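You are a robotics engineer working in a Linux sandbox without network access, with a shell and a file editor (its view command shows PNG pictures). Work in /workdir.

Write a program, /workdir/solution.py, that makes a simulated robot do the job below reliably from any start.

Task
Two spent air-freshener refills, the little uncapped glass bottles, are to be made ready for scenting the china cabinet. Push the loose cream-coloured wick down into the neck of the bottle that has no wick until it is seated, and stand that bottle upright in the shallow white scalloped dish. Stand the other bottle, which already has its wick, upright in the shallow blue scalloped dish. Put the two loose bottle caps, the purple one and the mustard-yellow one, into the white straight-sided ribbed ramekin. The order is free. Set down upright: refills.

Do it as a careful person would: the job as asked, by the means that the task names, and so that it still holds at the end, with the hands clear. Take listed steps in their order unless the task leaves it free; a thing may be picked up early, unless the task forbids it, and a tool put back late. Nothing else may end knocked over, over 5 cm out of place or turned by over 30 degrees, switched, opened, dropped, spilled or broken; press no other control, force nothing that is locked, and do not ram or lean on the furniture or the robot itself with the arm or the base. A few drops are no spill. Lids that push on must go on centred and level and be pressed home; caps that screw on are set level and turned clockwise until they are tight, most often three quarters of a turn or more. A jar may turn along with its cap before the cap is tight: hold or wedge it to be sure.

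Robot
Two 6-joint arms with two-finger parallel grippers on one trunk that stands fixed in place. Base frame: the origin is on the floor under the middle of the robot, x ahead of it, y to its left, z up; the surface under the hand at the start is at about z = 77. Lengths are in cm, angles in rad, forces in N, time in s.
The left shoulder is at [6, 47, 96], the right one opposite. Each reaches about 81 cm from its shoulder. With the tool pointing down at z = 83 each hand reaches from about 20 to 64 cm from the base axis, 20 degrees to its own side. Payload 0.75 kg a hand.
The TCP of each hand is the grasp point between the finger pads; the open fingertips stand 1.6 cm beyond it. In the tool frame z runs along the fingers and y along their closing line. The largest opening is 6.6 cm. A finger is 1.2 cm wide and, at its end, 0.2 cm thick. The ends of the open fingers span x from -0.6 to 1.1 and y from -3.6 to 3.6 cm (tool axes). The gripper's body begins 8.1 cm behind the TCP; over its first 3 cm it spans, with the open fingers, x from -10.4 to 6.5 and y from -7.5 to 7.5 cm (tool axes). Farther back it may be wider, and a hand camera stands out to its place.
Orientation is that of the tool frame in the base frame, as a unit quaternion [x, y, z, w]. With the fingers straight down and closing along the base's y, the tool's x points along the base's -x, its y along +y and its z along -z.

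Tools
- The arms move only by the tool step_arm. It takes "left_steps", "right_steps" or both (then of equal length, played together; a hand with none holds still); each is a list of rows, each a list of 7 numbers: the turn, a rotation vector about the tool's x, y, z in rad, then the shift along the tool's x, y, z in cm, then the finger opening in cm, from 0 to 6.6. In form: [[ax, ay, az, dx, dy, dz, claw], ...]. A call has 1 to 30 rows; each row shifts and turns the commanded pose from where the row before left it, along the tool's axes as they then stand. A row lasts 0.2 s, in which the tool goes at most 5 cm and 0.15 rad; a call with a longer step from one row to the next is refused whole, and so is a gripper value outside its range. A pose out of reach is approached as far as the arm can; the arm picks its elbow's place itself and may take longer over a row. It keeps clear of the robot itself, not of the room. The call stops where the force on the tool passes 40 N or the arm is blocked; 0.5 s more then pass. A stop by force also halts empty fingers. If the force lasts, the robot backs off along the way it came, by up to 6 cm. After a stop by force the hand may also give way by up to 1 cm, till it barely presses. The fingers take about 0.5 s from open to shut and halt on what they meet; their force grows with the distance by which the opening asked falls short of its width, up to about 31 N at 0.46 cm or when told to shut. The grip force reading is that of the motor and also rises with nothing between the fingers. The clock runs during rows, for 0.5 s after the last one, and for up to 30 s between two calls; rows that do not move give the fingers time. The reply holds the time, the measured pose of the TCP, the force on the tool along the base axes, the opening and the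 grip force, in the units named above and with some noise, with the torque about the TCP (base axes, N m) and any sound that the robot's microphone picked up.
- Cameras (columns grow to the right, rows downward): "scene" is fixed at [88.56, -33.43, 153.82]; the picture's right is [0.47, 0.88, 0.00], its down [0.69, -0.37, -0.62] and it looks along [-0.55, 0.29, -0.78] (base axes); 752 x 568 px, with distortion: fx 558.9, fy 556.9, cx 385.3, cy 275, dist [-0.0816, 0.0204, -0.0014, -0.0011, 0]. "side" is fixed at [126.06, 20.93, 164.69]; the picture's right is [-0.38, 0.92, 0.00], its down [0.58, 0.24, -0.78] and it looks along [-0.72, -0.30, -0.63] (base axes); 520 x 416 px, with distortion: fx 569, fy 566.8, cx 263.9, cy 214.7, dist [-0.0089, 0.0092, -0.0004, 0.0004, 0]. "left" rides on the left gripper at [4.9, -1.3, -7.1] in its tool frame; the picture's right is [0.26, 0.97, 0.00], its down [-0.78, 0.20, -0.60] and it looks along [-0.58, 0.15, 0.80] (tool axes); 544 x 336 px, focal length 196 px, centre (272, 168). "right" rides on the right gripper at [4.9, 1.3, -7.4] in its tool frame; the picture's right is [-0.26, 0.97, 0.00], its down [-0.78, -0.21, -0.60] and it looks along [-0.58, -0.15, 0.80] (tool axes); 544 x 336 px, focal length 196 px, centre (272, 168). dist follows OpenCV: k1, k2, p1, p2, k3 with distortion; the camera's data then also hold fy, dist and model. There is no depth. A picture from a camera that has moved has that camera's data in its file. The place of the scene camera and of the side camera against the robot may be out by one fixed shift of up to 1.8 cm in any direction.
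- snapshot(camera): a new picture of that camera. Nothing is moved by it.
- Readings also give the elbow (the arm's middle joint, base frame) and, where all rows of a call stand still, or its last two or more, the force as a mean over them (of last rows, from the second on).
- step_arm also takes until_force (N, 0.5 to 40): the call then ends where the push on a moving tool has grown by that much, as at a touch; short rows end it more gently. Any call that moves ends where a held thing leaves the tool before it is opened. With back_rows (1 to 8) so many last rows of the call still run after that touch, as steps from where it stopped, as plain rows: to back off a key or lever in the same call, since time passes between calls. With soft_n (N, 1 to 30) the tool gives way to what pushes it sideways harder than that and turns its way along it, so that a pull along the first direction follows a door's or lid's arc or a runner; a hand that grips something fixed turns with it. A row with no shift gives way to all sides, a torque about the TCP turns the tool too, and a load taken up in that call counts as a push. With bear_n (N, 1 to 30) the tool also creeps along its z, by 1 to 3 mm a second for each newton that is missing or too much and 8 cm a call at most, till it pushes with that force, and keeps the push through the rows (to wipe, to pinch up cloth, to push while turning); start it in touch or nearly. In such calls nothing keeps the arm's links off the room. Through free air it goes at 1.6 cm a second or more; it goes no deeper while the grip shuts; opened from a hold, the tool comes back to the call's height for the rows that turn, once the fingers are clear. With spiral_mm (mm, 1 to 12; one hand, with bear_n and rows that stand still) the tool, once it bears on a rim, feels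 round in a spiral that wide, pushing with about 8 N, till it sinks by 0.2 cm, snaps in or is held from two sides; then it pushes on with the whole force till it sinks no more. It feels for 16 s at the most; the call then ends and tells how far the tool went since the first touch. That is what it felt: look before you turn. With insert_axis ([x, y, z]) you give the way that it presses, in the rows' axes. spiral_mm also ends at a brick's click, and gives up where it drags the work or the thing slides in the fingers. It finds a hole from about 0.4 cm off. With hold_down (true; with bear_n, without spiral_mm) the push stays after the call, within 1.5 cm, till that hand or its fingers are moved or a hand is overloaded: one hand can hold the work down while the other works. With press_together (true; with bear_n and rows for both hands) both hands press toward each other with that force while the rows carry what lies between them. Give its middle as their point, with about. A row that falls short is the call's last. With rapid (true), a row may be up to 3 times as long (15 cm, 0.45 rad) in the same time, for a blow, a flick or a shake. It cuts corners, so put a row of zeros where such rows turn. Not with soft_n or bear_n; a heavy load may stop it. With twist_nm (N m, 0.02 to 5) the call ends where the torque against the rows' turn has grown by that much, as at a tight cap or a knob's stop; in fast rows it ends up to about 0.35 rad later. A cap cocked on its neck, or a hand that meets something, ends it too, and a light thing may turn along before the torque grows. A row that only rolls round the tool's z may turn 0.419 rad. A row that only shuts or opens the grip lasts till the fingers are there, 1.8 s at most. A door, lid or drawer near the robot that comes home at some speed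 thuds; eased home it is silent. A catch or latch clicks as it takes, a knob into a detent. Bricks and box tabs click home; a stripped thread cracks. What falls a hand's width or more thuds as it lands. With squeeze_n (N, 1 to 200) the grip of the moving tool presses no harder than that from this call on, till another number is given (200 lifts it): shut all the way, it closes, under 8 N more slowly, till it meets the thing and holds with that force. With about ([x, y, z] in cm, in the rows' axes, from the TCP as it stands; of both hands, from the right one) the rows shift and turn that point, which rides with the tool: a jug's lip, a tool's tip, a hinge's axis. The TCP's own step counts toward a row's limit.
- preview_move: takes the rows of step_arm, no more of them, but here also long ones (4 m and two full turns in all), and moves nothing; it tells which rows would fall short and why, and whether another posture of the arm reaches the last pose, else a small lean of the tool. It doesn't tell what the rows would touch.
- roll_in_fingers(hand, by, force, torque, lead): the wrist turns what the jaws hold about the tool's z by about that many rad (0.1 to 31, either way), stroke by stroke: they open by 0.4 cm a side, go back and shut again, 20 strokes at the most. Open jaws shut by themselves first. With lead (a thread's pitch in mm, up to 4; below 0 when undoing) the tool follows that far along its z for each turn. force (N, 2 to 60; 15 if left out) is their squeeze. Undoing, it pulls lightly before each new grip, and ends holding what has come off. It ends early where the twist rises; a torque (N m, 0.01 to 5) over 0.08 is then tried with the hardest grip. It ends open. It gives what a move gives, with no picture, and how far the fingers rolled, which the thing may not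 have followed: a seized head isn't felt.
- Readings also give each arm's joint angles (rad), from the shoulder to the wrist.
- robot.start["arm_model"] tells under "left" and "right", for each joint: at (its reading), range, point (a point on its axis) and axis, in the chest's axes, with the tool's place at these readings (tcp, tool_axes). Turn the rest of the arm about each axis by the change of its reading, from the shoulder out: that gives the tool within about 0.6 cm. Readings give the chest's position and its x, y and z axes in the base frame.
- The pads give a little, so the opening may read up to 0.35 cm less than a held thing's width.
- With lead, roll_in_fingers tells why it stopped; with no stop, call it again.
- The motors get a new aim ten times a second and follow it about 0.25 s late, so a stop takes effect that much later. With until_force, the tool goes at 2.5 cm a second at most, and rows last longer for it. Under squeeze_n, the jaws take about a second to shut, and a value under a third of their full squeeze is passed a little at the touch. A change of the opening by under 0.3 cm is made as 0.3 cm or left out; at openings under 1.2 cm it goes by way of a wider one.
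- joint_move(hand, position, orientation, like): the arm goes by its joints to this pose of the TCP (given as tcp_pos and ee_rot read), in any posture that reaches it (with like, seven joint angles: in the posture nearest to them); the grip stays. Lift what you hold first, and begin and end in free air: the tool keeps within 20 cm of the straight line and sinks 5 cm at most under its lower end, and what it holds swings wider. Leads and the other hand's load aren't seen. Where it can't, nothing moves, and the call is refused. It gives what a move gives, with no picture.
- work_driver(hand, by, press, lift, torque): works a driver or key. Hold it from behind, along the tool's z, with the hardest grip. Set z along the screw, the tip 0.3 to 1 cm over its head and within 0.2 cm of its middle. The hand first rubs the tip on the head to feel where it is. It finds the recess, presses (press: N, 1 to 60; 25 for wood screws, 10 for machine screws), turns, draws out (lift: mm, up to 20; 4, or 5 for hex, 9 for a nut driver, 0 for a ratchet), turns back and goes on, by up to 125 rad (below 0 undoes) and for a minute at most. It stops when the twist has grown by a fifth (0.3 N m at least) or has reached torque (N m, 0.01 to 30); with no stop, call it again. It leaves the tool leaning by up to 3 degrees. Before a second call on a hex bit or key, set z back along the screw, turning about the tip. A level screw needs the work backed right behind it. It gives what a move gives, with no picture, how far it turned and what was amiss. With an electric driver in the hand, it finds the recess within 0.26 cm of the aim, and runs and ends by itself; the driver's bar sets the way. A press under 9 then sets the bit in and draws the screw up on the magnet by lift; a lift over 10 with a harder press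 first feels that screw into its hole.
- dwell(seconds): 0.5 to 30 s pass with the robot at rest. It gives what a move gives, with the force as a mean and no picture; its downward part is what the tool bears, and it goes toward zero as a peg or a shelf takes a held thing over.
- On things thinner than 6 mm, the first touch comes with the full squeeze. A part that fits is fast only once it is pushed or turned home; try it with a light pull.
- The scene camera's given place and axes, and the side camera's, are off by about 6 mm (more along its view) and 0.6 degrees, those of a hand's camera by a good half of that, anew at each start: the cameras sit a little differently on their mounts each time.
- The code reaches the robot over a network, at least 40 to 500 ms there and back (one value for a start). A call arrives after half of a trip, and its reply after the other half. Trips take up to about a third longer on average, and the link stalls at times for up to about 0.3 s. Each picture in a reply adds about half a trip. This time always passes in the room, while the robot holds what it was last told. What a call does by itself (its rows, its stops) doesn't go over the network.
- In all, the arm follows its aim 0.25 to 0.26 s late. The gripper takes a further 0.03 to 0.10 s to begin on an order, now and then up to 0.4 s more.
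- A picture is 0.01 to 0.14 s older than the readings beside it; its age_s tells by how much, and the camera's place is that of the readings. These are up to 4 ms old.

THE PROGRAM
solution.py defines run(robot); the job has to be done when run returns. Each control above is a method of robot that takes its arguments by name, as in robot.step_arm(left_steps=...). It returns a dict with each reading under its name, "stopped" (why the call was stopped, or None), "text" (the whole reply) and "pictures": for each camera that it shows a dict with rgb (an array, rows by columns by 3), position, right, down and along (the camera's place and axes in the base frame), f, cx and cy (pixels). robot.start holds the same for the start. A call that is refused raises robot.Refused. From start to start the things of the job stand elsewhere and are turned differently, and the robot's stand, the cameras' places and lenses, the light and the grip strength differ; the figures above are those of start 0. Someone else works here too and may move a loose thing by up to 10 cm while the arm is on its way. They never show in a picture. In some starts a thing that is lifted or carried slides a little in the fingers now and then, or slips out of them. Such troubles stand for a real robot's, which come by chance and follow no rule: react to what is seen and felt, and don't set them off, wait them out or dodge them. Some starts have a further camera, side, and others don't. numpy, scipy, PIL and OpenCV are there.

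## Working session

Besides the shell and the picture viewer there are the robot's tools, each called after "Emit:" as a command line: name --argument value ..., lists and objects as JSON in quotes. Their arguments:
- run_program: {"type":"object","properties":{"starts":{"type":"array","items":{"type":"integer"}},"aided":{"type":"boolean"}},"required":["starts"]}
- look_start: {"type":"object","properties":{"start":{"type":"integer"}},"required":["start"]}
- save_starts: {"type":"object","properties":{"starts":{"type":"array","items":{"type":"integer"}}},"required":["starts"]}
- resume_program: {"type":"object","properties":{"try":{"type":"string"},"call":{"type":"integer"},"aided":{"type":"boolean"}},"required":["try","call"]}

Start 0 reads:
time: 0.0
left_tcp_pos: [35.33, 2.39, 100.3]
left_ee_rot: [0.001, 1.0, 0.007, -0.004]
left_ft_force: [-0.5, 1.5, -1.1]
left_torque: [-0.01, 0.01, 0.03]
left_opening: 6.59
left_grip_force: 0.0
left_joint angles: [0.99, 0.719, 0.0, 0.663, 0.0, 1.777, 0.986]
left_elbow: [19.3, 26.69, 114.59]
right_tcp_pos: [36.17, -31.36, 103.58]
right_ee_rot: [-0.001, 1.0, -0.002, -0.004]
right_ft_force: [0.5, -0.1, -0.1]
right_torque: [-0.06, 0.04, 0.0]
right_opening: 6.59
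right_grip_force: 0.1
right_joint angles: [0.478, -0.054, 0.0, 1.717, 0.0, 1.489, 0.476]
right_elbow: [9.79, -45.0, 126.31]
chest position: [0.0, 0.03, 96.0]
chest axes: [[1.0, -0.0004, 0.0], [0.0004, 1.0, 0.0], [0.0, 0.0, 1.0]]
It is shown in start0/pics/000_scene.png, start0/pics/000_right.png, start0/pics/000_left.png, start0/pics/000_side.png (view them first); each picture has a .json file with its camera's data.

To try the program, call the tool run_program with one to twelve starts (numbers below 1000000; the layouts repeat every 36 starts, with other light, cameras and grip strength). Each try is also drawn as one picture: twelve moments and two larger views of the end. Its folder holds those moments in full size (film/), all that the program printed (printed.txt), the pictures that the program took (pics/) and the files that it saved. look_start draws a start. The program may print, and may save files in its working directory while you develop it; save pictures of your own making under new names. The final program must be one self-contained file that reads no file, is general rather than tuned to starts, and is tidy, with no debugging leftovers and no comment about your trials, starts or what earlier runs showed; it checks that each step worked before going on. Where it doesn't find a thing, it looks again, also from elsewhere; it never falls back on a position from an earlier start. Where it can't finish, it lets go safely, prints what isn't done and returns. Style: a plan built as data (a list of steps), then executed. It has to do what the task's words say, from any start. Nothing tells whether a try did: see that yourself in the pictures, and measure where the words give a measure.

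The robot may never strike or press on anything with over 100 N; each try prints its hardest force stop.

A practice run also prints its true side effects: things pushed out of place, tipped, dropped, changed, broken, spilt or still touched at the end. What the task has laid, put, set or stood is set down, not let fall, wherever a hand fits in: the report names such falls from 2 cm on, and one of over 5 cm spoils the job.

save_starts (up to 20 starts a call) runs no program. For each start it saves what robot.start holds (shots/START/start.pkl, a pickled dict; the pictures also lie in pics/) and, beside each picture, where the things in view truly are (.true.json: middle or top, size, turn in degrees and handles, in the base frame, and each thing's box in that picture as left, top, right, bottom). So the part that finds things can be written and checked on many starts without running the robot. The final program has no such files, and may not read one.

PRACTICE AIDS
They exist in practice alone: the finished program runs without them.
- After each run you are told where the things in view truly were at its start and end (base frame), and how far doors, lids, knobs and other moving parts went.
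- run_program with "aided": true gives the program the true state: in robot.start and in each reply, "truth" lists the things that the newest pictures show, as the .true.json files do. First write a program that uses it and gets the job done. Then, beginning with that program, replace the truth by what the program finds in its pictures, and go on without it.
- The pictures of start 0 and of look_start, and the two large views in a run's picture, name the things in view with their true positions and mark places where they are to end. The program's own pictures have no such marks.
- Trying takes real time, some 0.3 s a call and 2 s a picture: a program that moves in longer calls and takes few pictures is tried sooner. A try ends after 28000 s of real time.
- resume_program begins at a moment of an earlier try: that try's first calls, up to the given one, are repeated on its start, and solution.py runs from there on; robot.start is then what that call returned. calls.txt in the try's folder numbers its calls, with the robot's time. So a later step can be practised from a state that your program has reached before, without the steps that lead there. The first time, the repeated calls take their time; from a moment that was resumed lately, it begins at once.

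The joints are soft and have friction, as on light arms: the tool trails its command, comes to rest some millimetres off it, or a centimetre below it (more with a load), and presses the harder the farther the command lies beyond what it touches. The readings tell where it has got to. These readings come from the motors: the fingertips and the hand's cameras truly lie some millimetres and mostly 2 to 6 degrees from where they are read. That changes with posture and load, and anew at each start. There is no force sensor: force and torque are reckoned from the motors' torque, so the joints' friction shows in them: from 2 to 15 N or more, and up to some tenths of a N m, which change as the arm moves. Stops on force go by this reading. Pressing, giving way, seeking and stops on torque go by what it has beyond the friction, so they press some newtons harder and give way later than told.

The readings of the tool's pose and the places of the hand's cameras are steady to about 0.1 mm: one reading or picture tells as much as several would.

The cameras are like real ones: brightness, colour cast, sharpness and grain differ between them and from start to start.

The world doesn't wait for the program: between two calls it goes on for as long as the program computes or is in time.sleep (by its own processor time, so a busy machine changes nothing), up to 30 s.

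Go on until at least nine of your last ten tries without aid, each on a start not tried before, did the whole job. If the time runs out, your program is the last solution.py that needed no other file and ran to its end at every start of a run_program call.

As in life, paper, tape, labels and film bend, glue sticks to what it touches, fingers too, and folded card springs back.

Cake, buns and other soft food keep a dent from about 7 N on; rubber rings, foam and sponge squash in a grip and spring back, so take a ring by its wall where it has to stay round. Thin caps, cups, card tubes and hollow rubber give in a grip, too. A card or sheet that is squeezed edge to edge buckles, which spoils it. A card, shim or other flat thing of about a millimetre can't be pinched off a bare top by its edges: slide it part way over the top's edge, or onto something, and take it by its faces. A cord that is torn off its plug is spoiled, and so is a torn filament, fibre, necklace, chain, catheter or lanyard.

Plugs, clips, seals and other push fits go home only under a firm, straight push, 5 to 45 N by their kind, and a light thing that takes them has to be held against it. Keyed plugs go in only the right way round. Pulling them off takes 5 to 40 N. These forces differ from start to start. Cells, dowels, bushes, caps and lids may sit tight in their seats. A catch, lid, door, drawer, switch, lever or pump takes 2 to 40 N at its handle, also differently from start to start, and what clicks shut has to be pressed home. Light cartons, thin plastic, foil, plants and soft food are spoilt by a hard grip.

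```bash
cd /workdir; ls -laR . | head -50; cat start0/pics/*.json; nproc; free -g; python3 -c "import sys, numpy, scipy, cv2; print(sys.version, numpy.__version__, scipy.__version__, cv2.__version__)"; pip list 2>/dev/null
```

```text
.:
total 16
drwxr-xr-x  4 agent agent 4096 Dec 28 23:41 .
drwxr-xr-x 22 root  root  4096 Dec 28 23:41 ..
drwxr-xr-x  2 agent agent 4096 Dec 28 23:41 pics
drwxr-xr-x  3 agent agent 4096 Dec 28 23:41 start0

./pics:
total 8
drwxr-xr-x 2 agent agent 4096 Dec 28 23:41 .
drwxr-xr-x 4 agent agent 4096 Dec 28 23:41 ..

./start0:
total 12
drwxr-xr-x 3 agent agent 4096 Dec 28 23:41 .
drwxr-xr-x 4 agent agent 4096 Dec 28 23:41 ..
drwxr-xr-x 2 agent agent 4096 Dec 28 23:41 pics

./start0/pics:
total 1516
drwxr-xr-x 2 agent agent   4096 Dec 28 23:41 .
drwxr-xr-x 3 agent agent   4096 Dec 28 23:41 ..
-rw-r--r-- 1 agent agent    194 Jan  1  1970 000_left.json
-rw-r--r-- 1 agent agent 303223 Jan  1  1970 000_left.png
-rw-r--r-- 1 agent agent    199 Jan  1  1970 000_right.json
-rw-r--r-- 1 agent agent 282622 Jan  1  1970 000_right.png
-rw-r--r-- 1 agent agent    273 Jan  1  1970 000_scene.json
-rw-r--r-- 1 agent agent 608107 Jan  1  1970 000_scene.png
-rw-r--r-- 1 agent agent    273 Jan  1  1970 000_side.json
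-rw-r--r-- 1 agent agent 325336 Jan  1  1970 000_side.png
{"position": [30.39, 1.06, 107.47], "right": [-0.253, 0.9673, 0.0158], "down": [0.7809, 0.1944, 0.5936], "along": [0.5712, 0.1626, -0.8046], "f": 196.3, "cx": 272.0, "cy": 168.0, "age_s": 0.044}{"position": [31.32, -29.96, 111.03], "right": [0.2555, 0.9668, -0.0058], "down": [0.7802, -0.2027, 0.5918], "along": [0.5709, -0.1557, -0.8061], "f": 196.3, "cx": 272.0, "cy": 168.0, "age_s": 0.035}{"position": [88.56, -33.43, 153.82], "right": [0.4686, 0.8834, 0.0], "down": [0.6917, -0.367, -0.622], "along": [-0.5494, 0.2915, -0.783], "f": 558.9, "cx": 385.3, "cy": 275.0, "fy": 556.9, "dist": [-0.0816, 0.0204, -0.0014, -0.0011, 0], "model": "radial", "age_s": 0.116}{"position": [126.06, 20.93, 164.69], "right": [-0.381, 0.9246, 0.0], "down": [0.5815, 0.2396, -0.7774], "along": [-0.7188, -0.2962, -0.629], "f": 569.0, "cx": 263.9, "cy": 214.7, "fy": 566.8, "dist": [-0.0089, 0.0092, -0.0004, 0.0004, 0], "model": "radial", "age_s": 0.12}2
               total        used        free      shared  buff/cache   available
Mem:               3           0           3           0           0           3
Swap:              0           0           0
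3.13.15 (main, Aug  5 2026, 12:25:43) [GCC 15.3.0] 2.3.5 1.16.1 4.12.0
```

View /workdir/start0/pics/000_scene.png

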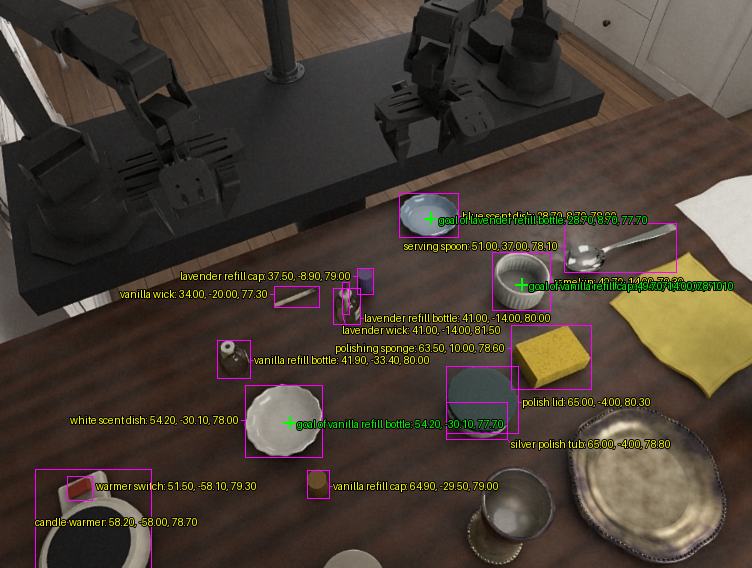

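View /workdir/start0/pics/000_right.png

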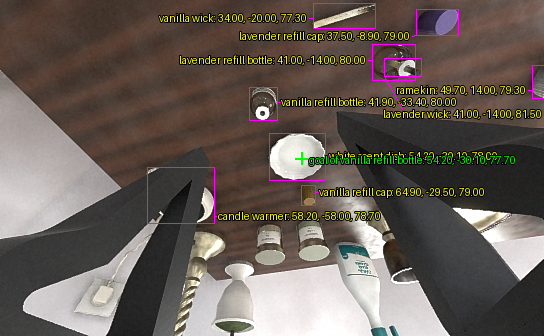

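View /workdir/start0/pics/000_left.png

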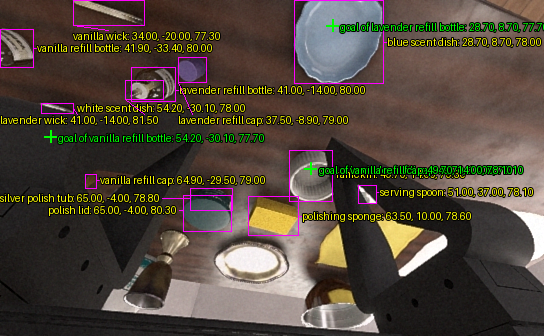

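View /workdir/start0/pics/000_side.png

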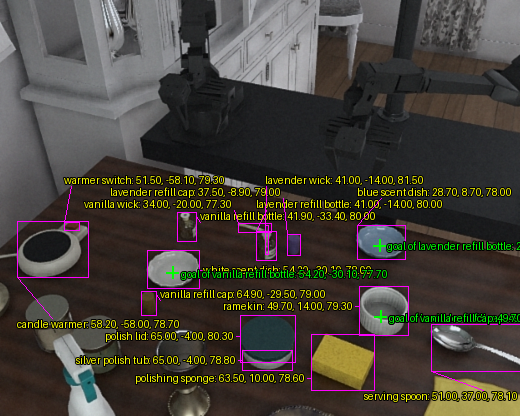

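Emit:
save_starts --starts '[0,1,2,3,4,5,6,7,8,9,10,11,12,13,14,15,16,17,18,19]'

```text
shots/0: start.pkl, pics/000_scene.true.json, pics/000_right.true.json, pics/000_left.true.json, pics/000_side.true.json
shots/1: start.pkl, pics/000_scene.true.json, pics/000_right.true.json, pics/000_left.true.json, pics/000_side.true.json
shots/2: start.pkl, pics/000_scene.true.json, pics/000_right.true.json, pics/000_left.true.json, pics/000_side.true.json
shots/3: start.pkl, pics/000_scene.true.json, pics/000_right.true.json, pics/000_left.true.json, pics/000_side.true.json
shots/4: start.pkl, pics/000_scene.true.json, pics/000_right.true.json, pics/000_left.true.json, pics/000_side.true.json
shots/5: start.pkl, pics/000_scene.true.json, pics/000_right.true.json, pics/000_left.true.json, pics/000_side.true.json
shots/6: start.pkl, pics/000_scene.true.json, pics/000_right.true.json, pics/000_left.true.json, pics/000_side.true.json
shots/7: start.pkl, pics/000_scene.true.json, pics/000_right.true.json, pics/000_left.true.json, pics/000_side.true.json
shots/8: start.pkl, pics/000_scene.true.json, pics/000_right.true.json, pics/000_left.true.json, pics/000_side.true.json
shots/9: start.pkl, pics/000_scene.true.json, pics/000_right.true.json, pics/000_left.true.json, pics/000_side.true.json
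shots/10: start.pkl, pics/000_scene.true.json, pics/000_right.true.json, pics/000_left.true.json, pics/000_side.true.json
shots/11: start.pkl, pics/000_scene.true.json, pics/000_right.true.json, pics/000_left.true.json, pics/000_side.true.json
shots/12: start.pkl, pics/000_scene.true.json, pics/000_right.true.json, pics/000_left.true.json, pics/000_side.true.json
shots/13: start.pkl, pics/000_scene.true.json, pics/000_right.true.json, pics/000_left.true.json, pics/000_side.true.json
shots/14: start.pkl, pics/000_scene.true.json, pics/000_right.true.json, pics/000_left.true.json, pics/000_side.true.json
shots/15: start.pkl, pics/000_scene.true.json, pics/000_right.true.json, pics/000_left.true.json, pics/000_side.true.json
shots/16: start.pkl, pics/000_scene.true.json, pics/000_right.true.json, pics/000_left.true.json, pics/000_side.true.json
shots/17: start.pkl, pics/000_scene.true.json, pics/000_right.true.json, pics/000_left.true.json, pics/000_side.true.json
shots/18: start.pkl, pics/000_scene.true.json, pics/000_right.true.json, pics/000_left.true.json, pics/000_side.true.json
shots/19: start.pkl, pics/000_scene.true.json, pics/000_right.true.json, pics/000_left.true.json, pics/000_side.true.json
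```

```bash
cd /workdir; ls -R shots/0; cat shots/0/pics/000_scene.true.json; echo; python3 -c "
import pickle
d=pickle.load(open('shots/0/start.pkl','rb'))
for k,v in d.items():
    if k=='pictures':
        for c,p in v.items(): print(c,{a:(b if a!='rgb' else b.shape) for a,b in p.items()})
    else: print(k,repr(v))
"
```

```text
shots/0:
pics
start.pkl

shots/0/pics:
000_left.json
000_left.png
000_left.true.json
000_right.json
000_right.png
000_right.true.json
000_scene.json
000_scene.png
000_scene.true.json
000_side.json
000_side.png
000_side.true.json
{"time_s": 0.0, "things": [{"name": "vanilla refill bottle", "centre": [41.9, -33.4, 80.0], "size": [4.2, 4.1, 6.1], "yaw": -127.0, "tilt": 0, "foot_top_z": [77.0, 83.1], "box": [217, 340, 250, 378]}, {"name": "white scent dish", "centre": [54.2, -30.1, 78.0], "size": [10.8, 10.8, 2.1], "yaw": -130.0, "tilt": 0, "foot_top_z": [77.0, 79.1], "box": [245, 385, 322, 457]}, {"name": "lavender refill bottle", "centre": [41.0, -14.0, 80.0], "size": [4.2, 4.1, 6.1], "yaw": 180.0, "tilt": 0, "foot_top_z": [77.0, 83.1], "box": [333, 288, 360, 324]}, {"name": "blue scent dish", "centre": [28.7, 8.7, 78.0], "size": [10.8, 10.8, 2.1], "yaw": 47.0, "tilt": 0, "foot_top_z": [77.0, 79.1], "box": [399, 193, 458, 237]}, {"name": "lavender refill cap", "centre": [37.5, -8.9, 79.0], "size": [2.5, 2.5, 4.0], "yaw": 84.0, "tilt": 0, "foot_top_z": [77.0, 81.0], "box": [357, 268, 373, 294]}, {"name": "ramekin", "centre": [49.7, 14.0, 79.3], "size": [9.0, 8.8, 4.6], "yaw": 26.0, "tilt": 0, "foot_top_z": [77.0, 81.6], "box": [492, 252, 550, 310]}, {"name": "vanilla refill cap", "centre": [64.9, -29.5, 79.0], "size": [2.5, 2.5, 4.0], "yaw": -120.0, "tilt": 0, "foot_top_z": [77.0, 81.0], "box": [307, 470, 329, 498]}, {"name": "lavender wick",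 "centre": [41.0, -14.0, 81.5], "size": [0.7, 0.7, 8.0], "yaw": 180.0, "tilt": 0, "foot_top_z": [77.5, 85.5], "box": [342, 282, 349, 314]}, {"name": "vanilla wick", "centre": [34.0, -20.0, 77.3], "size": [0.7, 0.7, 8.0], "yaw": 180.0, "tilt": 90, "foot_top_z": [76.9, 77.8], "box": [274, 286, 319, 307]}, {"name": "polish lid", "centre": [65.0, -4.0, 80.3], "size": [10.1, 9.9, 1.2], "yaw": -90.0, "tilt": 0, "foot_top_z": [79.7, 80.9], "box": [446, 366, 518, 433]}, {"name": "polishing sponge", "centre": [63.5, 10.0, 78.6], "corners": [[66.2, 5.2, 78.8], [67.0, 14.3, 78.8], [60.8, 14.8, 78.8], [60.0, 5.7, 78.8]], "top_z": 80.2, "box": [511, 325, 591, 389]}, {"name": "silver polish tub", "centre": [65.0, -4.0, 78.8], "size": [9.4, 9.4, 3.6], "yaw": -90.0, "tilt": 0, "foot_top_z": [77.0, 80.6], "box": [446, 402, 507, 439]}, {"name": "warmer switch", "centre": [51.5, -58.1, 79.3], "moves": "turns", "axis": [-1.0, 0.0, 0.0], "pivot": [51.5, -58.0, 79.1], "now": -12.0, "shut_open": [-12.0, 12.0], "box": [67, 476, 92, 500]}, {"name": "serving spoon", "centre": [51.0, 37.0, 78.1], "size": [26.8, 5.7, 2.1], "yaw": -92.0, "tilt": 0, "foot_top_z": [77.0, 79.2], "handles": [[51.1, 40.7, 78.0]], "box": [564, 223, 676, 272]}, {"name": "candle warmer", "centre": [58.2, -58.0, 78.7], "size": [16.8, 13.2, 3.4], "yaw": 180.0, "tilt": 0, "foot_top_z": [77.0, 80.4], "box": [35, 469, 151, 576]}]}
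stopped None
text 'time: 0.0\nleft_tcp_pos: [35.33, 2.39, 100.3]\nleft_ee_rot: [0.001, 1.0, 0.007, -0.004]\nleft_ft_force: [-0.5, 1.5, -1.1]\nleft_torque: [-0.01, 0.01, 0.03]\nleft_opening: 6.59\nleft_grip_force: 0.0\nleft_joint angles: [0.99, 0.719, 0.0, 0.663, 0.0, 1.777, 0.986]\nleft_elbow: [19.3, 26.69, 114.59]\nright_tcp_pos: [36.17, -31.36, 103.58]\nright_ee_rot: [-0.001, 1.0, -0.002, -0.004]\nright_ft_force: [0.5, -0.1, -0.1]\nright_torque: [-0.06, 0.04, 0.0]\nright_opening: 6.59\nright_grip_force: 0.1\nright_joint angles: [0.478, -0.054, 0.0, 1.717, 0.0, 1.489, 0.476]\nright_elbow: [9.79, -45.0, 126.31]\nchest position: [0.0, 0.03, 96.0]\nchest axes: [[1.0, -0.0004, 0.0], [0.0004, 1.0, 0.0], [0.0, 0.0, 1.0]]'
time 0.0
left_tcp_pos [35.33, 2.39, 100.3]
left_ee_rot [0.001, 1.0, 0.007, -0.004]
left_ft_force [-0.5, 1.5, -1.1]
left_torque [-0.01, 0.01, 0.03]
left_opening 6.59
left_grip_force 0.0
left_joint angles [0.99, 0.719, 0.0, 0.663, 0.0, 1.777, 0.986]
left_elbow [19.3, 26.69, 114.59]
right_tcp_pos [36.17, -31.36, 103.58]
right_ee_rot [-0.001, 1.0, -0.002, -0.004]
right_ft_force [0.5, -0.1, -0.1]
right_torque [-0.06, 0.04, 0.0]
right_opening 6.59
right_grip_force 0.1
right_joint angles [0.478, -0.054, 0.0, 1.717, 0.0, 1.489, 0.476]
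right_elbow [9.79, -45.0, 126.31]
chest position [0.0, 0.03, 96.0]
chest axes [[1.0, -0.0004, 0.0], [0.0004, 1.0, 0.0], [0.0, 0.0, 1.0]]
scene {'position': array([ 88.56, -33.43, 153.82]), 'right': array([0.4686, 0.8834, 0.    ]), 'down': array([ 0.6917, -0.367 , -0.622 ]), 'along': array([-0.5494,  0.2915, -0.783 ]), 'f': 558.9, 'cx': 385.3, 'cy': 275.0, 'fy': 556.9, 'dist': array([-0.0816,  0.0204, -0.0014, -0.0011,  0.    ]), 'model': 'radial', 'age_s': 0.116, 'rgb': (568, 752, 3)}
right {'position': array([ 31.32, -29.96, 111.03]), 'right': array([ 0.2555,  0.9668, -0.0058]), 'down': array([ 0.7802, -0.2027,  0.5918]), 'along': array([ 0.5709, -0.1557, -0.8061]), 'f': 196.3, 'cx': 272.0, 'cy': 168.0, 'age_s': 0.035, 'rgb': (336, 544, 3)}
left {'position': array([ 30.39,   1.06, 107.47]), 'right': array([-0.253 ,  0.9673,  0.0158]), 'down': array([0.7809, 0.1944, 0.5936]), 'along': array([ 0.5712,  0.1626, -0.8046]), 'f': 196.3, 'cx': 272.0, 'cy': 168.0, 'age_s': 0.044, 'rgb': (336, 544, 3)}
side {'position': array([126.06,  20.93, 164.69]), 'right': array([-0.381 ,  0.9246,  0.    ]), 'down': array([ 0.5815,  0.2396, -0.7774]), 'along': array([-0.7188, -0.2962, -0.629 ]), 'f': 569.0, 'cx': 263.9, 'cy': 214.7, 'fy': 566.8, 'dist': array([-0.0089,  0.0092, -0.0004,  0.0004,  0.    ]), 'model': 'radial', 'age_s': 0.12, 'rgb': (416, 520, 3)}
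arm_model {'left': {'at': [0.98943, 0.71925, 0.0, 0.6627, -0.00035, 1.77692, 0.98646], 'range': [[-3.05433, 3.05433], [-1.81514, 1.22173], [0.0, 0.0], [0.03491, 3.10669], [-3.05433, 3.05433], [-1.8326, 2.19911], [-3.05433, 3.05433]], 'point': [[6.0, 47.0, -4.81], [6.0, 47.0, 0.0], [6.0, 47.0, 0.0], [19.32, 26.74, 18.65], [30.1, 10.32, 22.4], [35.5, 2.11, 24.28], [35.4, 2.27, 13.8]], 'axis': [[0.0, 0.0, -1.0], [0.8357, 0.5492, 0.0], [0.0, 0.0, 0.0], [0.8357, 0.5492, 0.0], [-0.5394, 0.8208, -0.1877], [0.8357, 0.5493, 0.0003], [0.0092, -0.0146, 0.9999]], 'slides': [False, False, False, False, False, False, False], 'tcp': [35.32, 2.41, 4.31], 'tool_axes': [[-1.0, 0.0021, 0.0085], [0.0022, 0.9999, 0.0146], [-0.0085, 0.0146, -0.9999]]}, 'right': {'at': [0.47857, -0.05445, 0.0, 1.71705, 0.00035, 1.48877, 0.47647], 'range': [[-3.05433, 3.05433], [-1.81514, 1.22173], [0.0, 0.0], [0.03491, 3.10669], [-3.05433, 3.05433], [-1.8326, 2.19911], [-3.05433, 3.05433]], 'point': [[6.0, -47.0, -4.8], [6.0, -47.0, 0.0], [6.0, -47.0, 0.0], [9.83, -45.01, 30.28], [27.51, -35.84, 28.44], [36.34, -31.25, 27.53], [36.25, -31.3, 17.05]], 'axis': [[0.0, 0.0, 1.0], [-0.4606, 0.8876, 0.0], [0.0, 0.0, 0.0], [-0.4606, 0.8876, 0.0], [0.8839, 0.4586, -0.0917], [-0.4605, 0.8876, 0.0004], [-0.0089, -0.0042, -1.0]], 'slides': [False, False, False, False, False, False, False], 'tcp': [36.17, -31.34, 7.55], 'tool_axes': [[-1.0, -0.0014, 0.0081], [-0.0014, 1.0, -0.0042], [-0.0081, -0.0042, -1.0]]}}
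```

Emit:
save_starts --starts '[20,21,22,23,24,25,26,27,28,29,30,31,32,33,34,35,36,37,38,39]'

```text
shots/20: start.pkl, pics/000_scene.true.json, pics/000_right.true.json, pics/000_left.true.json, pics/000_side.true.json
shots/21: start.pkl, pics/000_scene.true.json, pics/000_right.true.json, pics/000_left.true.json, pics/000_side.true.json
shots/22: start.pkl, pics/000_scene.true.json, pics/000_right.true.json, pics/000_left.true.json, pics/000_side.true.json
shots/23: start.pkl, pics/000_scene.true.json, pics/000_right.true.json, pics/000_left.true.json, pics/000_side.true.json
shots/24: start.pkl, pics/000_scene.true.json, pics/000_right.true.json, pics/000_left.true.json, pics/000_side.true.json
shots/25: start.pkl, pics/000_scene.true.json, pics/000_right.true.json, pics/000_left.true.json, pics/000_side.true.json
shots/26: start.pkl, pics/000_scene.true.json, pics/000_right.true.json, pics/000_left.true.json, pics/000_side.true.json
shots/27: start.pkl, pics/000_scene.true.json, pics/000_right.true.json, pics/000_left.true.json, pics/000_side.true.json
shots/28: start.pkl, pics/000_scene.true.json, pics/000_right.true.json, pics/000_left.true.json, pics/000_side.true.json
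shots/29: start.pkl, pics/000_scene.true.json, pics/000_right.true.json, pics/000_left.true.json, pics/000_side.true.json
shots/30: start.pkl, pics/000_scene.true.json, pics/000_right.true.json, pics/000_left.true.json, pics/000_side.true.json
shots/31: start.pkl, pics/000_scene.true.json, pics/000_right.true.json, pics/000_left.true.json, pics/000_side.true.json
shots/32: start.pkl, pics/000_scene.true.json, pics/000_right.true.json, pics/000_left.true.json, pics/000_side.true.json
shots/33: start.pkl, pics/000_scene.true.json, pics/000_right.true.json, pics/000_left.true.json, pics/000_side.true.json
shots/34: start.pkl, pics/000_scene.true.json, pics/000_right.true.json, pics/000_left.true.json, pics/000_side.true.json
shots/35: start.pkl, pics/000_scene.true.json, pics/000_right.true.json, pics/000_left.true.json, pics/000_side.true.json
shots/36: start.pkl, pics/000_scene.true.json, pics/000_right.true.json, pics/000_left.true.json, pics/000_side.true.json
shots/37: start.pkl, pics/000_scene.true.json, pics/000_right.true.json, pics/000_left.true.json, pics/000_side.true.json
shots/38: start.pkl, pics/000_scene.true.json, pics/000_right.true.json, pics/000_left.true.json, pics/000_side.true.json
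shots/39: start.pkl, pics/000_scene.true.json, pics/000_right.true.json, pics/000_left.true.json, pics/000_side.true.json
```

```bash
cd /workdir; mkdir -p dev view; cat > dev/common.py <<'E'
import pickle, json, os, numpy as np, cv2
def load(s):
    d=pickle.load(open(f'/workdir/shots/{s}/start.pkl','rb'))
    T={}
    for c in d['pictures']:
        p=f'/workdir/shots/{s}/pics/000_{c}.true.json'
        if os.path.exists(p):
            for t in json.load(open(p))['things']:
                T.setdefault(t['name'],t)
    return d,T
def truth(s,c):
    return {t['name']:t for t in json.load(open(f'/workdir/shots/{s}/pics/000_{c}.true.json'))['things']}
def save(name,rgb):
    cv2.imwrite('/workdir/view/'+name,np.ascontiguousarray(rgb[...,::-1]))
E
cd dev; python3 -c "
from common import *
N=['vanilla refill bottle','vanilla wick','lavender refill bottle','white scent dish','blue scent dish','ramekin','vanilla refill cap','lavender refill cap']
for s in range(40):
    d,T=load(s)
    print(s,list(d['pictures']),d['pictures']['scene']['position'],d['pictures']['scene']['rgb'].shape,d['pictures']['scene']['f'],d['left_tcp_pos'],d['right_tcp_pos'])
    print('    ',' | '.join(f\"{T[n]['centre']}\"+(f\" {T[n]['yaw']} {T[n]['tilt']}\" if 'wick' in n else '') if n in T else 'NONE' for n in N))
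"
```

```text
0 ['scene', 'right', 'left', 'side'] [ 88.56 -33.43 153.82] (568, 752, 3) 558.9 [35.33, 2.39, 100.3] [36.17, -31.36, 103.58]
     [41.9, -33.4, 80.0] | [34.0, -20.0, 77.3] 180.0 90 | [41.0, -14.0, 80.0] | [54.2, -30.1, 78.0] | [28.7, 8.7, 78.0] | [49.7, 14.0, 79.3] | [64.9, -29.5, 79.0] | [37.5, -8.9, 79.0]
1 ['scene', 'right', 'left', 'side'] [ 96.22 -14.51 150.83] (568, 752, 3) 546.0 [35.26, 3.31, 100.34] [39.11, -45.59, 111.04]
     [55.1, -33.1, 80.0] | [34.0, -20.0, 77.3] 180.0 90 | [41.0, -14.0, 80.0] | [63.4, -20.2, 78.0] | [25.4, 0.9, 78.0] | [52.9, 6.2, 79.3] | [45.2, -25.8, 79.0] | [26.6, -15.6, 79.0]
2 ['scene', 'right', 'left', 'side'] [106.76   7.48 136.79] (568, 752, 3) 667.1 [28.67, 4.76, 105.66] [40.69, -36.15, 103.61]
     [42.0, -37.8, 80.0] | [39.0, -20.0, 77.3] 180.0 90 | [46.0, -14.0, 80.0] | [56.9, -11.4, 78.0] | [37.5, 0.2, 78.0] | [57.1, 8.2, 79.3] | [66.8, -24.7, 79.0] | [46.5, -8.3, 79.0]
3 ['scene', 'right', 'left', 'side'] [ 78.64  44.92 135.3 ] (568, 752, 3) 665.6 [35.04, 5.34, 102.43] [41.09, -41.61, 104.81]
     [42.4, -33.9, 80.0] | [34.0, -20.0, 77.3] 180.0 90 | [41.0, -14.0, 80.0] | [62.8, -24.2, 78.0] | [27.2, 9.8, 78.0] | [43.3, 10.1, 79.3] | [49.3, -14.1, 79.0] | [22.5, -11.2, 79.0]
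4 ['scene', 'right', 'left', 'side'] [101.57  -8.01 150.39] (568, 752, 3) 654.9 [28.73, 4.26, 105.69] [32.85, -30.31, 106.7]
     [48.8, -20.0, 80.0] | [39.0, -20.0, 77.3] -180.0 90 | [46.0, -14.0, 80.0] | [60.5, -16.8, 78.0] | [38.8, 10.4, 78.0] | [55.9, 7.4, 79.3] | [63.6, -38.3, 79.0] | [34.8, -15.5, 79.0]
5 ['scene', 'right', 'left', 'side'] [-12.03 -25.7  166.99] (568, 752, 3) 589.3 [39.61, 46.95, 103.69] [31.12, -43.71, 107.56]
     [31.6, -38.6, 80.0] | [34.0, -20.0, 77.3] 180.0 90 | [41.0, -14.0, 80.0] | [63.5, -18.0, 78.0] | [29.6, 12.4, 78.0] | [40.6, -1.4, 79.3] | [49.3, -31.7, 79.0] | [22.8, -18.1, 79.0]
6 ['scene', 'right', 'left', 'side'] [117.36  10.52 184.01] (568, 752, 3) 722.3 [28.98, -0.15, 100.4] [29.77, -29.42, 112.94]
     [39.6, -32.5, 80.0] | [39.0, -20.0, 77.3] 180.0 90 | [46.0, -14.0, 80.0] | [70.7, -18.5, 78.0] | [37.7, 9.4, 78.0] | [55.7, 3.1, 79.3] | [50.9, -27.8, 79.0] | [31.0, -20.1, 79.0]
7 ['scene', 'right', 'left', 'side'] [ 93.42 -18.23 152.06] (568, 752, 3) 544.5 [35.15, 4.52, 103.33] [41.89, -37.68, 103.95]
     [40.5, -23.4, 80.0] | [34.0, -20.0, 77.3] 180.0 90 | [41.0, -14.0, 80.0] | [62.7, -19.4, 78.0] | [47.5, -1.7, 78.0] | [51.9, 10.9, 79.3] | [40.8, -31.0, 79.0] | [27.8, -14.7, 79.0]
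8 ['scene', 'right', 'left', 'side'] [ 63.95  47.6  149.8 ] (568, 752, 3) 644.6 [29.03, 1.28, 107.06] [35.94, -35.1, 103.67]
     [55.2, -17.1, 80.0] | [39.0, -20.0, 77.3] -180.0 90 | [46.0, -14.0, 80.0] | [69.0, -22.5, 78.0] | [34.2, 11.2, 78.0] | [55.9, -4.1, 79.3] | [61.9, -36.0, 79.0] | [33.4, -23.4, 79.0]
9 ['scene', 'right', 'left', 'side'] [ 96.33  -9.86 158.8 ] (568, 752, 3) 528.1 [35.1, 4.69, 100.45] [37.91, -38.22, 103.54]
     [46.4, -29.3, 80.0] | [39.0, -20.0, 77.3] -180.0 90 | [46.0, -14.0, 80.0] | [71.2, -18.7, 78.0] | [41.2, 11.9, 78.0] | [58.0, 0.5, 79.3] | [59.9, -37.8, 79.0] | [30.8, -5.6, 79.0]
10 ['scene', 'right', 'left', 'side'] [ 97.75 -28.62 145.88] (568, 752, 3) 635.9 [28.68, 4.32, 104.08] [38.28, -40.76, 108.57]
     [50.9, -36.1, 80.0] | [34.0, -20.0, 77.3] 180.0 90 | [41.0, -14.0, 80.0] | [53.3, -16.0, 78.0] | [35.3, -1.5, 78.0] | [48.4, 14.1, 79.3] | [62.3, -19.1, 79.0] | [38.7, -21.7, 79.0]
11 ['scene', 'right', 'left', 'side'] [110.4   -0.87 148.55] (568, 752, 3) 594.2 [28.81, 3.18, 104.15] [33.07, -25.66, 110.9]
     [50.6, -29.9, 80.0] | [44.0, -20.0, 77.3] 180.0 90 | [51.0, -14.0, 80.0] | [74.3, -21.7, 78.0] | [37.7, 6.8, 78.0] | [55.7, 14.8, 79.3] | [71.2, -34.9, 79.0] | [36.0, -12.4, 79.0]
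12 ['scene', 'right', 'left', 'side'] [ 78.26 -41.9  159.64] (568, 752, 3) 526.2 [29.11, -0.13, 105.84] [33.23, -37.33, 113.75]
     [48.8, -29.9, 80.0] | [34.0, -25.0, 77.3] -180.0 90 | [41.0, -19.0, 80.0] | [62.5, -21.9, 78.0] | [34.2, 3.2, 78.0] | [47.6, 4.8, 79.3] | [64.6, -33.4, 79.0] | [27.1, -9.5, 79.0]
13 ['scene', 'right', 'left', 'side'] [ 87.59  -0.51 158.3 ] (568, 752, 3) 570.4 [28.94, -1.49, 100.41] [40.48, -38.63, 105.42]
     [53.8, -36.3, 80.0] | [39.0, -20.0, 77.3] 180.0 90 | [46.0, -14.0, 80.0] | [48.0, -24.0, 78.0] | [37.5, 8.8, 78.0] | [57.4, 5.0, 79.3] | [64.5, -32.0, 79.0] | [32.0, -19.3, 79.0]
14 ['scene', 'right', 'left', 'side'] [116.82 -14.38 179.03] (568, 752, 3) 722.3 [29.0, -0.47, 100.36] [36.33, -31.26, 111.1]
     [49.4, -25.4, 80.0] | [39.0, -20.0, 77.3] 180.0 90 | [46.0, -14.0, 80.0] | [62.5, -17.8, 78.0] | [31.0, 0.6, 78.0] | [57.4, 3.5, 79.3] | [65.8, -28.2, 79.0] | [32.5, -22.1, 79.0]
15 ['scene', 'right', 'left', 'side'] [110.25   5.74 143.12] (568, 752, 3) 592.5 [35.41, 0.96, 100.38] [34.18, -35.13, 112.33]
     [52.5, -37.9, 80.0] | [44.0, -20.0, 77.3] -180.0 90 | [51.0, -14.0, 80.0] | [73.6, -23.1, 78.0] | [39.4, 5.6, 78.0] | [55.5, 12.2, 79.3] | [64.8, -26.1, 79.0] | [36.3, -8.0, 79.0]
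16 ['scene', 'right', 'left', 'side'] [113.31  13.65 180.33] (568, 752, 3) 722.3 [34.99, 5.39, 100.43] [39.27, -34.52, 104.13]
     [53.3, -17.5, 80.0] | [39.0, -20.0, 77.3] -180.0 90 | [46.0, -14.0, 80.0] | [59.1, -30.4, 78.0] | [35.4, 1.2, 78.0] | [55.8, -4.8, 79.3] | [71.1, -23.1, 79.0] | [29.2, -14.0, 79.0]
17 ['scene', 'right', 'left', 'side'] [100.19 -24.86 158.21] (568, 752, 3) 580.4 [28.97, -1.81, 100.37] [39.79, -45.07, 108.48]
     [44.2, -32.3, 80.0] | [39.0, -20.0, 77.3] 180.0 90 | [46.0, -14.0, 80.0] | [72.8, -17.8, 78.0] | [32.6, -7.5, 78.0] | [49.0, 2.9, 79.3] | [66.4, -34.0, 79.0] | [29.2, -19.3, 79.0]
18 ['scene', 'right', 'left', 'side'] [ 81.45 -41.96 153.97] (568, 752, 3) 587.4 [28.94, -1.64, 100.39] [34.14, -39.55, 112.68]
     [41.9, -26.1, 80.0] | [34.0, -20.0, 77.3] 180.0 90 | [41.0, -14.0, 80.0] | [54.6, -30.1, 78.0] | [35.7, -1.0, 78.0] | [52.1, 5.0, 79.3] | [64.8, -21.7, 79.0] | [28.4, -19.0, 79.0]
19 ['scene', 'right', 'left', 'side'] [ 85.39 -23.78 160.92] (568, 752, 3) 534.9 [28.94, -1.94, 100.41] [32.53, -32.59, 110.3]
     [33.6, -38.2, 80.0] | [34.0, -20.0, 77.3] -180.0 90 | [41.0, -14.0, 80.0] | [65.8, -26.2, 78.0] | [36.6, 10.2, 78.0] | [53.1, -2.8, 79.3] | [54.9, -33.4, 79.0] | [30.7, -15.1, 79.0]
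20 ['scene', 'right', 'left', 'side'] [ 74.77  11.36 159.57] (568, 752, 3) 563.7 [35.39, 1.11, 100.33] [32.52, -35.36, 103.75]
     [53.6, -31.8, 80.0] | [34.0, -20.0, 77.3] -180.0 90 | [41.0, -14.0, 80.0] | [58.3, -16.6, 78.0] | [32.7, 11.3, 78.0] | [51.6, 5.0, 79.3] | [44.2, -32.6, 79.0] | [27.7, -20.7, 79.0]
21 ['scene', 'right', 'left', 'side'] [ 96.56   9.58 154.44] (568, 752, 3) 635.5 [35.19, 3.9, 103.29] [36.36, -29.07, 110.61]
     [47.2, -20.3, 80.0] | [39.0, -20.0, 77.3] -180.0 90 | [46.0, -14.0, 80.0] | [58.4, -19.4, 78.0] | [33.9, 9.7, 78.0] | [57.1, 2.1, 79.3] | [70.1, -26.8, 79.0] | [31.6, -21.0, 79.0]
22 ['scene', 'right', 'left', 'side'] [ 82.57  17.94 151.98] (568, 752, 3) 597.1 [28.97, 1.13, 103.95] [32.35, -26.59, 111.82]
     [37.4, -36.6, 80.0] | [39.0, -20.0, 77.3] 180.0 90 | [46.0, -14.0, 80.0] | [56.2, -9.9, 78.0] | [39.2, 12.1, 78.0] | [55.2, 3.0, 79.3] | [58.8, -21.9, 79.0] | [27.0, -18.9, 79.0]
23 ['scene', 'right', 'left', 'side'] [ 1.0628e+02 -7.0000e-02  1.3906e+02] (568, 752, 3) 650.9 [28.85, 2.95, 104.34] [30.05, -33.3, 108.73]
     [57.1, -28.4, 80.0] | [39.0, -20.0, 77.3] -180.0 90 | [46.0, -14.0, 80.0] | [56.9, -14.5, 78.0] | [36.3, -3.6, 78.0] | [56.7, 8.3, 79.3] | [54.9, -38.8, 79.0] | [30.9, -20.5, 79.0]
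24 ['scene', 'right', 'left', 'side'] [110.48   4.89 142.72] (568, 752, 3) 620.3 [35.05, 4.78, 102.46] [30.34, -28.84, 111.61]
     [60.2, -35.1, 80.0] | [44.0, -20.0, 77.3] 180.0 90 | [51.0, -14.0, 80.0] | [65.4, -16.5, 78.0] | [39.6, 6.8, 78.0] | [63.2, 12.0, 79.3] | [50.5, -25.1, 79.0] | [43.2, -11.3, 79.0]
25 ['scene', 'right', 'left', 'side'] [ 88.1  -44.82 145.39] (568, 752, 3) 638.5 [28.84, -2.88, 100.29] [30.41, -42.5, 110.42]
     [50.1, -40.3, 80.0] | [34.0, -25.0, 77.3] 180.0 90 | [41.0, -19.0, 80.0] | [50.6, -16.9, 78.0] | [33.8, -5.5, 78.0] | [49.9, -4.1, 79.3] | [50.9, -27.9, 79.0] | [24.3, -18.2, 79.0]
26 ['scene', 'right', 'left', 'side'] [ 96.4    2.68 147.48] (568, 752, 3) 603.0 [35.46, 0.68, 100.65] [29.52, -29.71, 111.21]
     [40.9, -31.1, 80.0] | [34.0, -20.0, 77.3] 180.0 90 | [41.0, -14.0, 80.0] | [63.4, -23.7, 78.0] | [32.8, 1.7, 78.0] | [50.8, -0.7, 79.3] | [57.6, -37.0, 79.0] | [41.5, -18.9, 79.0]
27 ['scene', 'right', 'left', 'side'] [ 70.61  43.58 153.68] (568, 752, 3) 543.9 [29.01, 1.21, 105.54] [31.86, -27.13, 112.25]
     [62.9, -39.4, 80.0] | [44.0, -20.0, 77.3] 180.0 90 | [51.0, -14.0, 80.0] | [61.9, -10.5, 78.0] | [35.6, 8.2, 78.0] | [60.4, 14.8, 79.3] | [67.2, -22.7, 79.0] | [37.8, -22.5, 79.0]
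28 ['scene', 'right', 'left', 'side'] [102.05 -18.8  147.23] (568, 752, 3) 614.9 [35.16, 4.36, 100.42] [33.39, -33.29, 108.76]
     [44.4, -25.4, 80.0] | [39.0, -20.0, 77.3] 180.0 90 | [46.0, -14.0, 80.0] | [57.1, -14.0, 78.0] | [29.8, -0.3, 78.0] | [55.3, -0.8, 79.3] | [68.2, -32.8, 79.0] | [39.2, -9.6, 79.0]
29 ['scene', 'right', 'left', 'side'] [ 94.54 -16.88 152.15] (568, 752, 3) 536.2 [28.91, -2.26, 100.34] [35.81, -36.11, 111.87]
     [37.9, -36.6, 80.0] | [34.0, -20.0, 77.3] -180.0 90 | [41.0, -14.0, 80.0] | [63.9, -23.0, 78.0] | [28.7, 3.3, 78.0] | [51.4, 1.8, 79.3] | [48.4, -34.3, 79.0] | [24.7, -11.7, 79.0]
30 ['scene', 'right', 'left', 'side'] [ 79.4  -27.1  157.12] (568, 752, 3) 556.1 [28.99, -0.05, 100.36] [32.61, -33.19, 113.41]
     [42.8, -24.8, 80.0] | [34.0, -20.0, 77.3] -180.0 90 | [41.0, -14.0, 80.0] | [55.4, -25.3, 78.0] | [30.9, -1.0, 78.0] | [40.5, 12.5, 79.3] | [46.8, -36.6, 79.0] | [26.3, -17.5, 79.0]
31 ['scene', 'right', 'left', 'side'] [ 85.61  14.96 157.09] (568, 752, 3) 594.2 [29.0, -0.38, 100.4] [35.99, -35.87, 107.11]
     [32.4, -30.7, 80.0] | [34.0, -20.0, 77.3] -180.0 90 | [41.0, -14.0, 80.0] | [66.2, -18.8, 78.0] | [27.6, 5.3, 78.0] | [41.2, 12.3, 79.3] | [42.1, -28.5, 79.0] | [38.9, -6.1, 79.0]
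32 ['scene', 'right', 'left', 'side'] [ 51.83 -82.24 136.93] (568, 752, 3) 718.5 [28.92, 2.23, 103.58] [34.16, -24.23, 108.68]
     [37.4, -29.7, 80.0] | [39.0, -20.0, 77.3] 180.0 90 | [46.0, -14.0, 80.0] | [69.3, -20.5, 78.0] | [40.3, 6.9, 78.0] | [56.7, 6.1, 79.3] | [65.5, -32.4, 79.0] | [30.3, 1.9, 79.0]
33 ['scene', 'right', 'left', 'side'] [ 85.29 -16.23 163.65] (568, 752, 3) 566.5 [35.37, 1.35, 100.38] [40.88, -35.93, 104.14]
     [60.4, -37.6, 80.0] | [39.0, -20.0, 77.3] 180.0 90 | [46.0, -14.0, 80.0] | [60.5, -18.8, 78.0] | [38.0, 3.0, 78.0] | [53.2, 12.1, 79.3] | [67.2, -33.0, 79.0] | [31.4, -8.1, 79.0]
34 ['scene', 'right', 'left', 'side'] [ 93.08  40.14 178.26] (568, 752, 3) 722.3 [35.26, 3.42, 100.39] [41.15, -39.32, 105.33]
     [37.8, -30.4, 80.0] | [34.0, -20.0, 77.3] 180.0 90 | [41.0, -14.0, 80.0] | [52.2, -15.3, 78.0] | [33.3, 2.1, 78.0] | [47.6, 7.3, 79.3] | [61.0, -28.2, 79.0] | [29.4, -17.6, 79.0]
35 ['scene', 'right', 'left', 'side'] [ 98.96 -26.36 147.43] (568, 752, 3) 539.6 [35.06, 5.1, 100.48] [37.84, -31.6, 110.2]
     [49.5, -39.1, 80.0] | [34.0, -20.0, 77.3] 180.0 90 | [41.0, -14.0, 80.0] | [63.8, -24.7, 78.0] | [34.5, 7.0, 78.0] | [49.7, 11.9, 79.3] | [52.1, -26.4, 79.0] | [25.4, -6.1, 79.0]
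36 ['scene', 'right', 'left', 'side'] [ 90.72   1.11 156.12] (568, 752, 3) 654.3 [29.02, -1.13, 104.56] [37.73, -38.1, 104.51]
     [41.9, -33.4, 80.0] | [34.0, -20.0, 77.3] -180.0 90 | [41.0, -14.0, 80.0] | [54.2, -30.1, 78.0] | [28.7, 8.7, 78.0] | [49.7, 14.0, 79.3] | [64.9, -29.5, 79.0] | [37.5, -8.9, 79.0]
37 ['scene', 'right', 'left', 'side'] [ 95.35 -31.   148.18] (568, 752, 3) 565.8 [35.23, 3.65, 100.38] [38.43, -34.37, 104.64]
     [55.1, -33.1, 80.0] | [34.0, -20.0, 77.3] -180.0 90 | [41.0, -14.0, 80.0] | [63.4, -20.2, 78.0] | [25.4, 0.9, 78.0] | [52.9, 6.2, 79.3] | [45.2, -25.8, 79.0] | [26.6, -15.6, 79.0]
38 ['scene', 'right', 'left', 'side'] [ 98.16  -7.87 151.94] (568, 752, 3) 643.6 [35.36, 2.73, 100.42] [45.87, -35.41, 103.36]
     [42.0, -37.8, 80.0] | [39.0, -20.0, 77.3] 180.0 90 | [46.0, -14.0, 80.0] | [56.9, -11.4, 78.0] | [37.5, 0.2, 78.0] | [57.1, 8.2, 79.3] | [66.8, -24.7, 79.0] | [46.5, -8.3, 79.0]
39 ['scene', 'right', 'left', 'side'] [ 92.07 -30.55 151.36] (568, 752, 3) 534.0 [28.96, -1.1, 100.32] [28.04, -21.71, 113.58]
     [42.4, -33.9, 80.0] | [34.0, -20.0, 77.3] 180.0 90 | [41.0, -14.0, 80.0] | [62.8, -24.2, 78.0] | [27.2, 9.8, 78.0] | [43.3, 10.1, 79.3] | [49.3, -14.1, 79.0] | [22.5, -11.2, 79.0]
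```

```bash
cd /workdir/dev; python3 -c "
from common import *
for k in range(3):
    ims=[]
    for s in range(k*12,k*12+12):
        d,T=load(s)
        im=cv2.resize(d['pictures']['scene']['rgb'],(500,378),interpolation=cv2.INTER_AREA)
        cv2.putText(im,str(s),(5,20),0,0.7,(255,255,0),2)
        ims.append(im)
    save(f'scenes{k}.png',np.vstack([np.hstack(ims[i*4:i*4+4]) for i in range(3)]))
d,T=load(0)
save('s0.png',cv2.resize(d['pictures']['scene']['rgb'][170:520,190:600],None,fx=3,fy=3,interpolation=cv2.INTER_CUBIC))
save('r0.png',cv2.resize(d['pictures']['right']['rgb'],None,fx=2.5,fy=2.5,interpolation=cv2.INTER_CUBIC))
"
```

```text
(no output)
```

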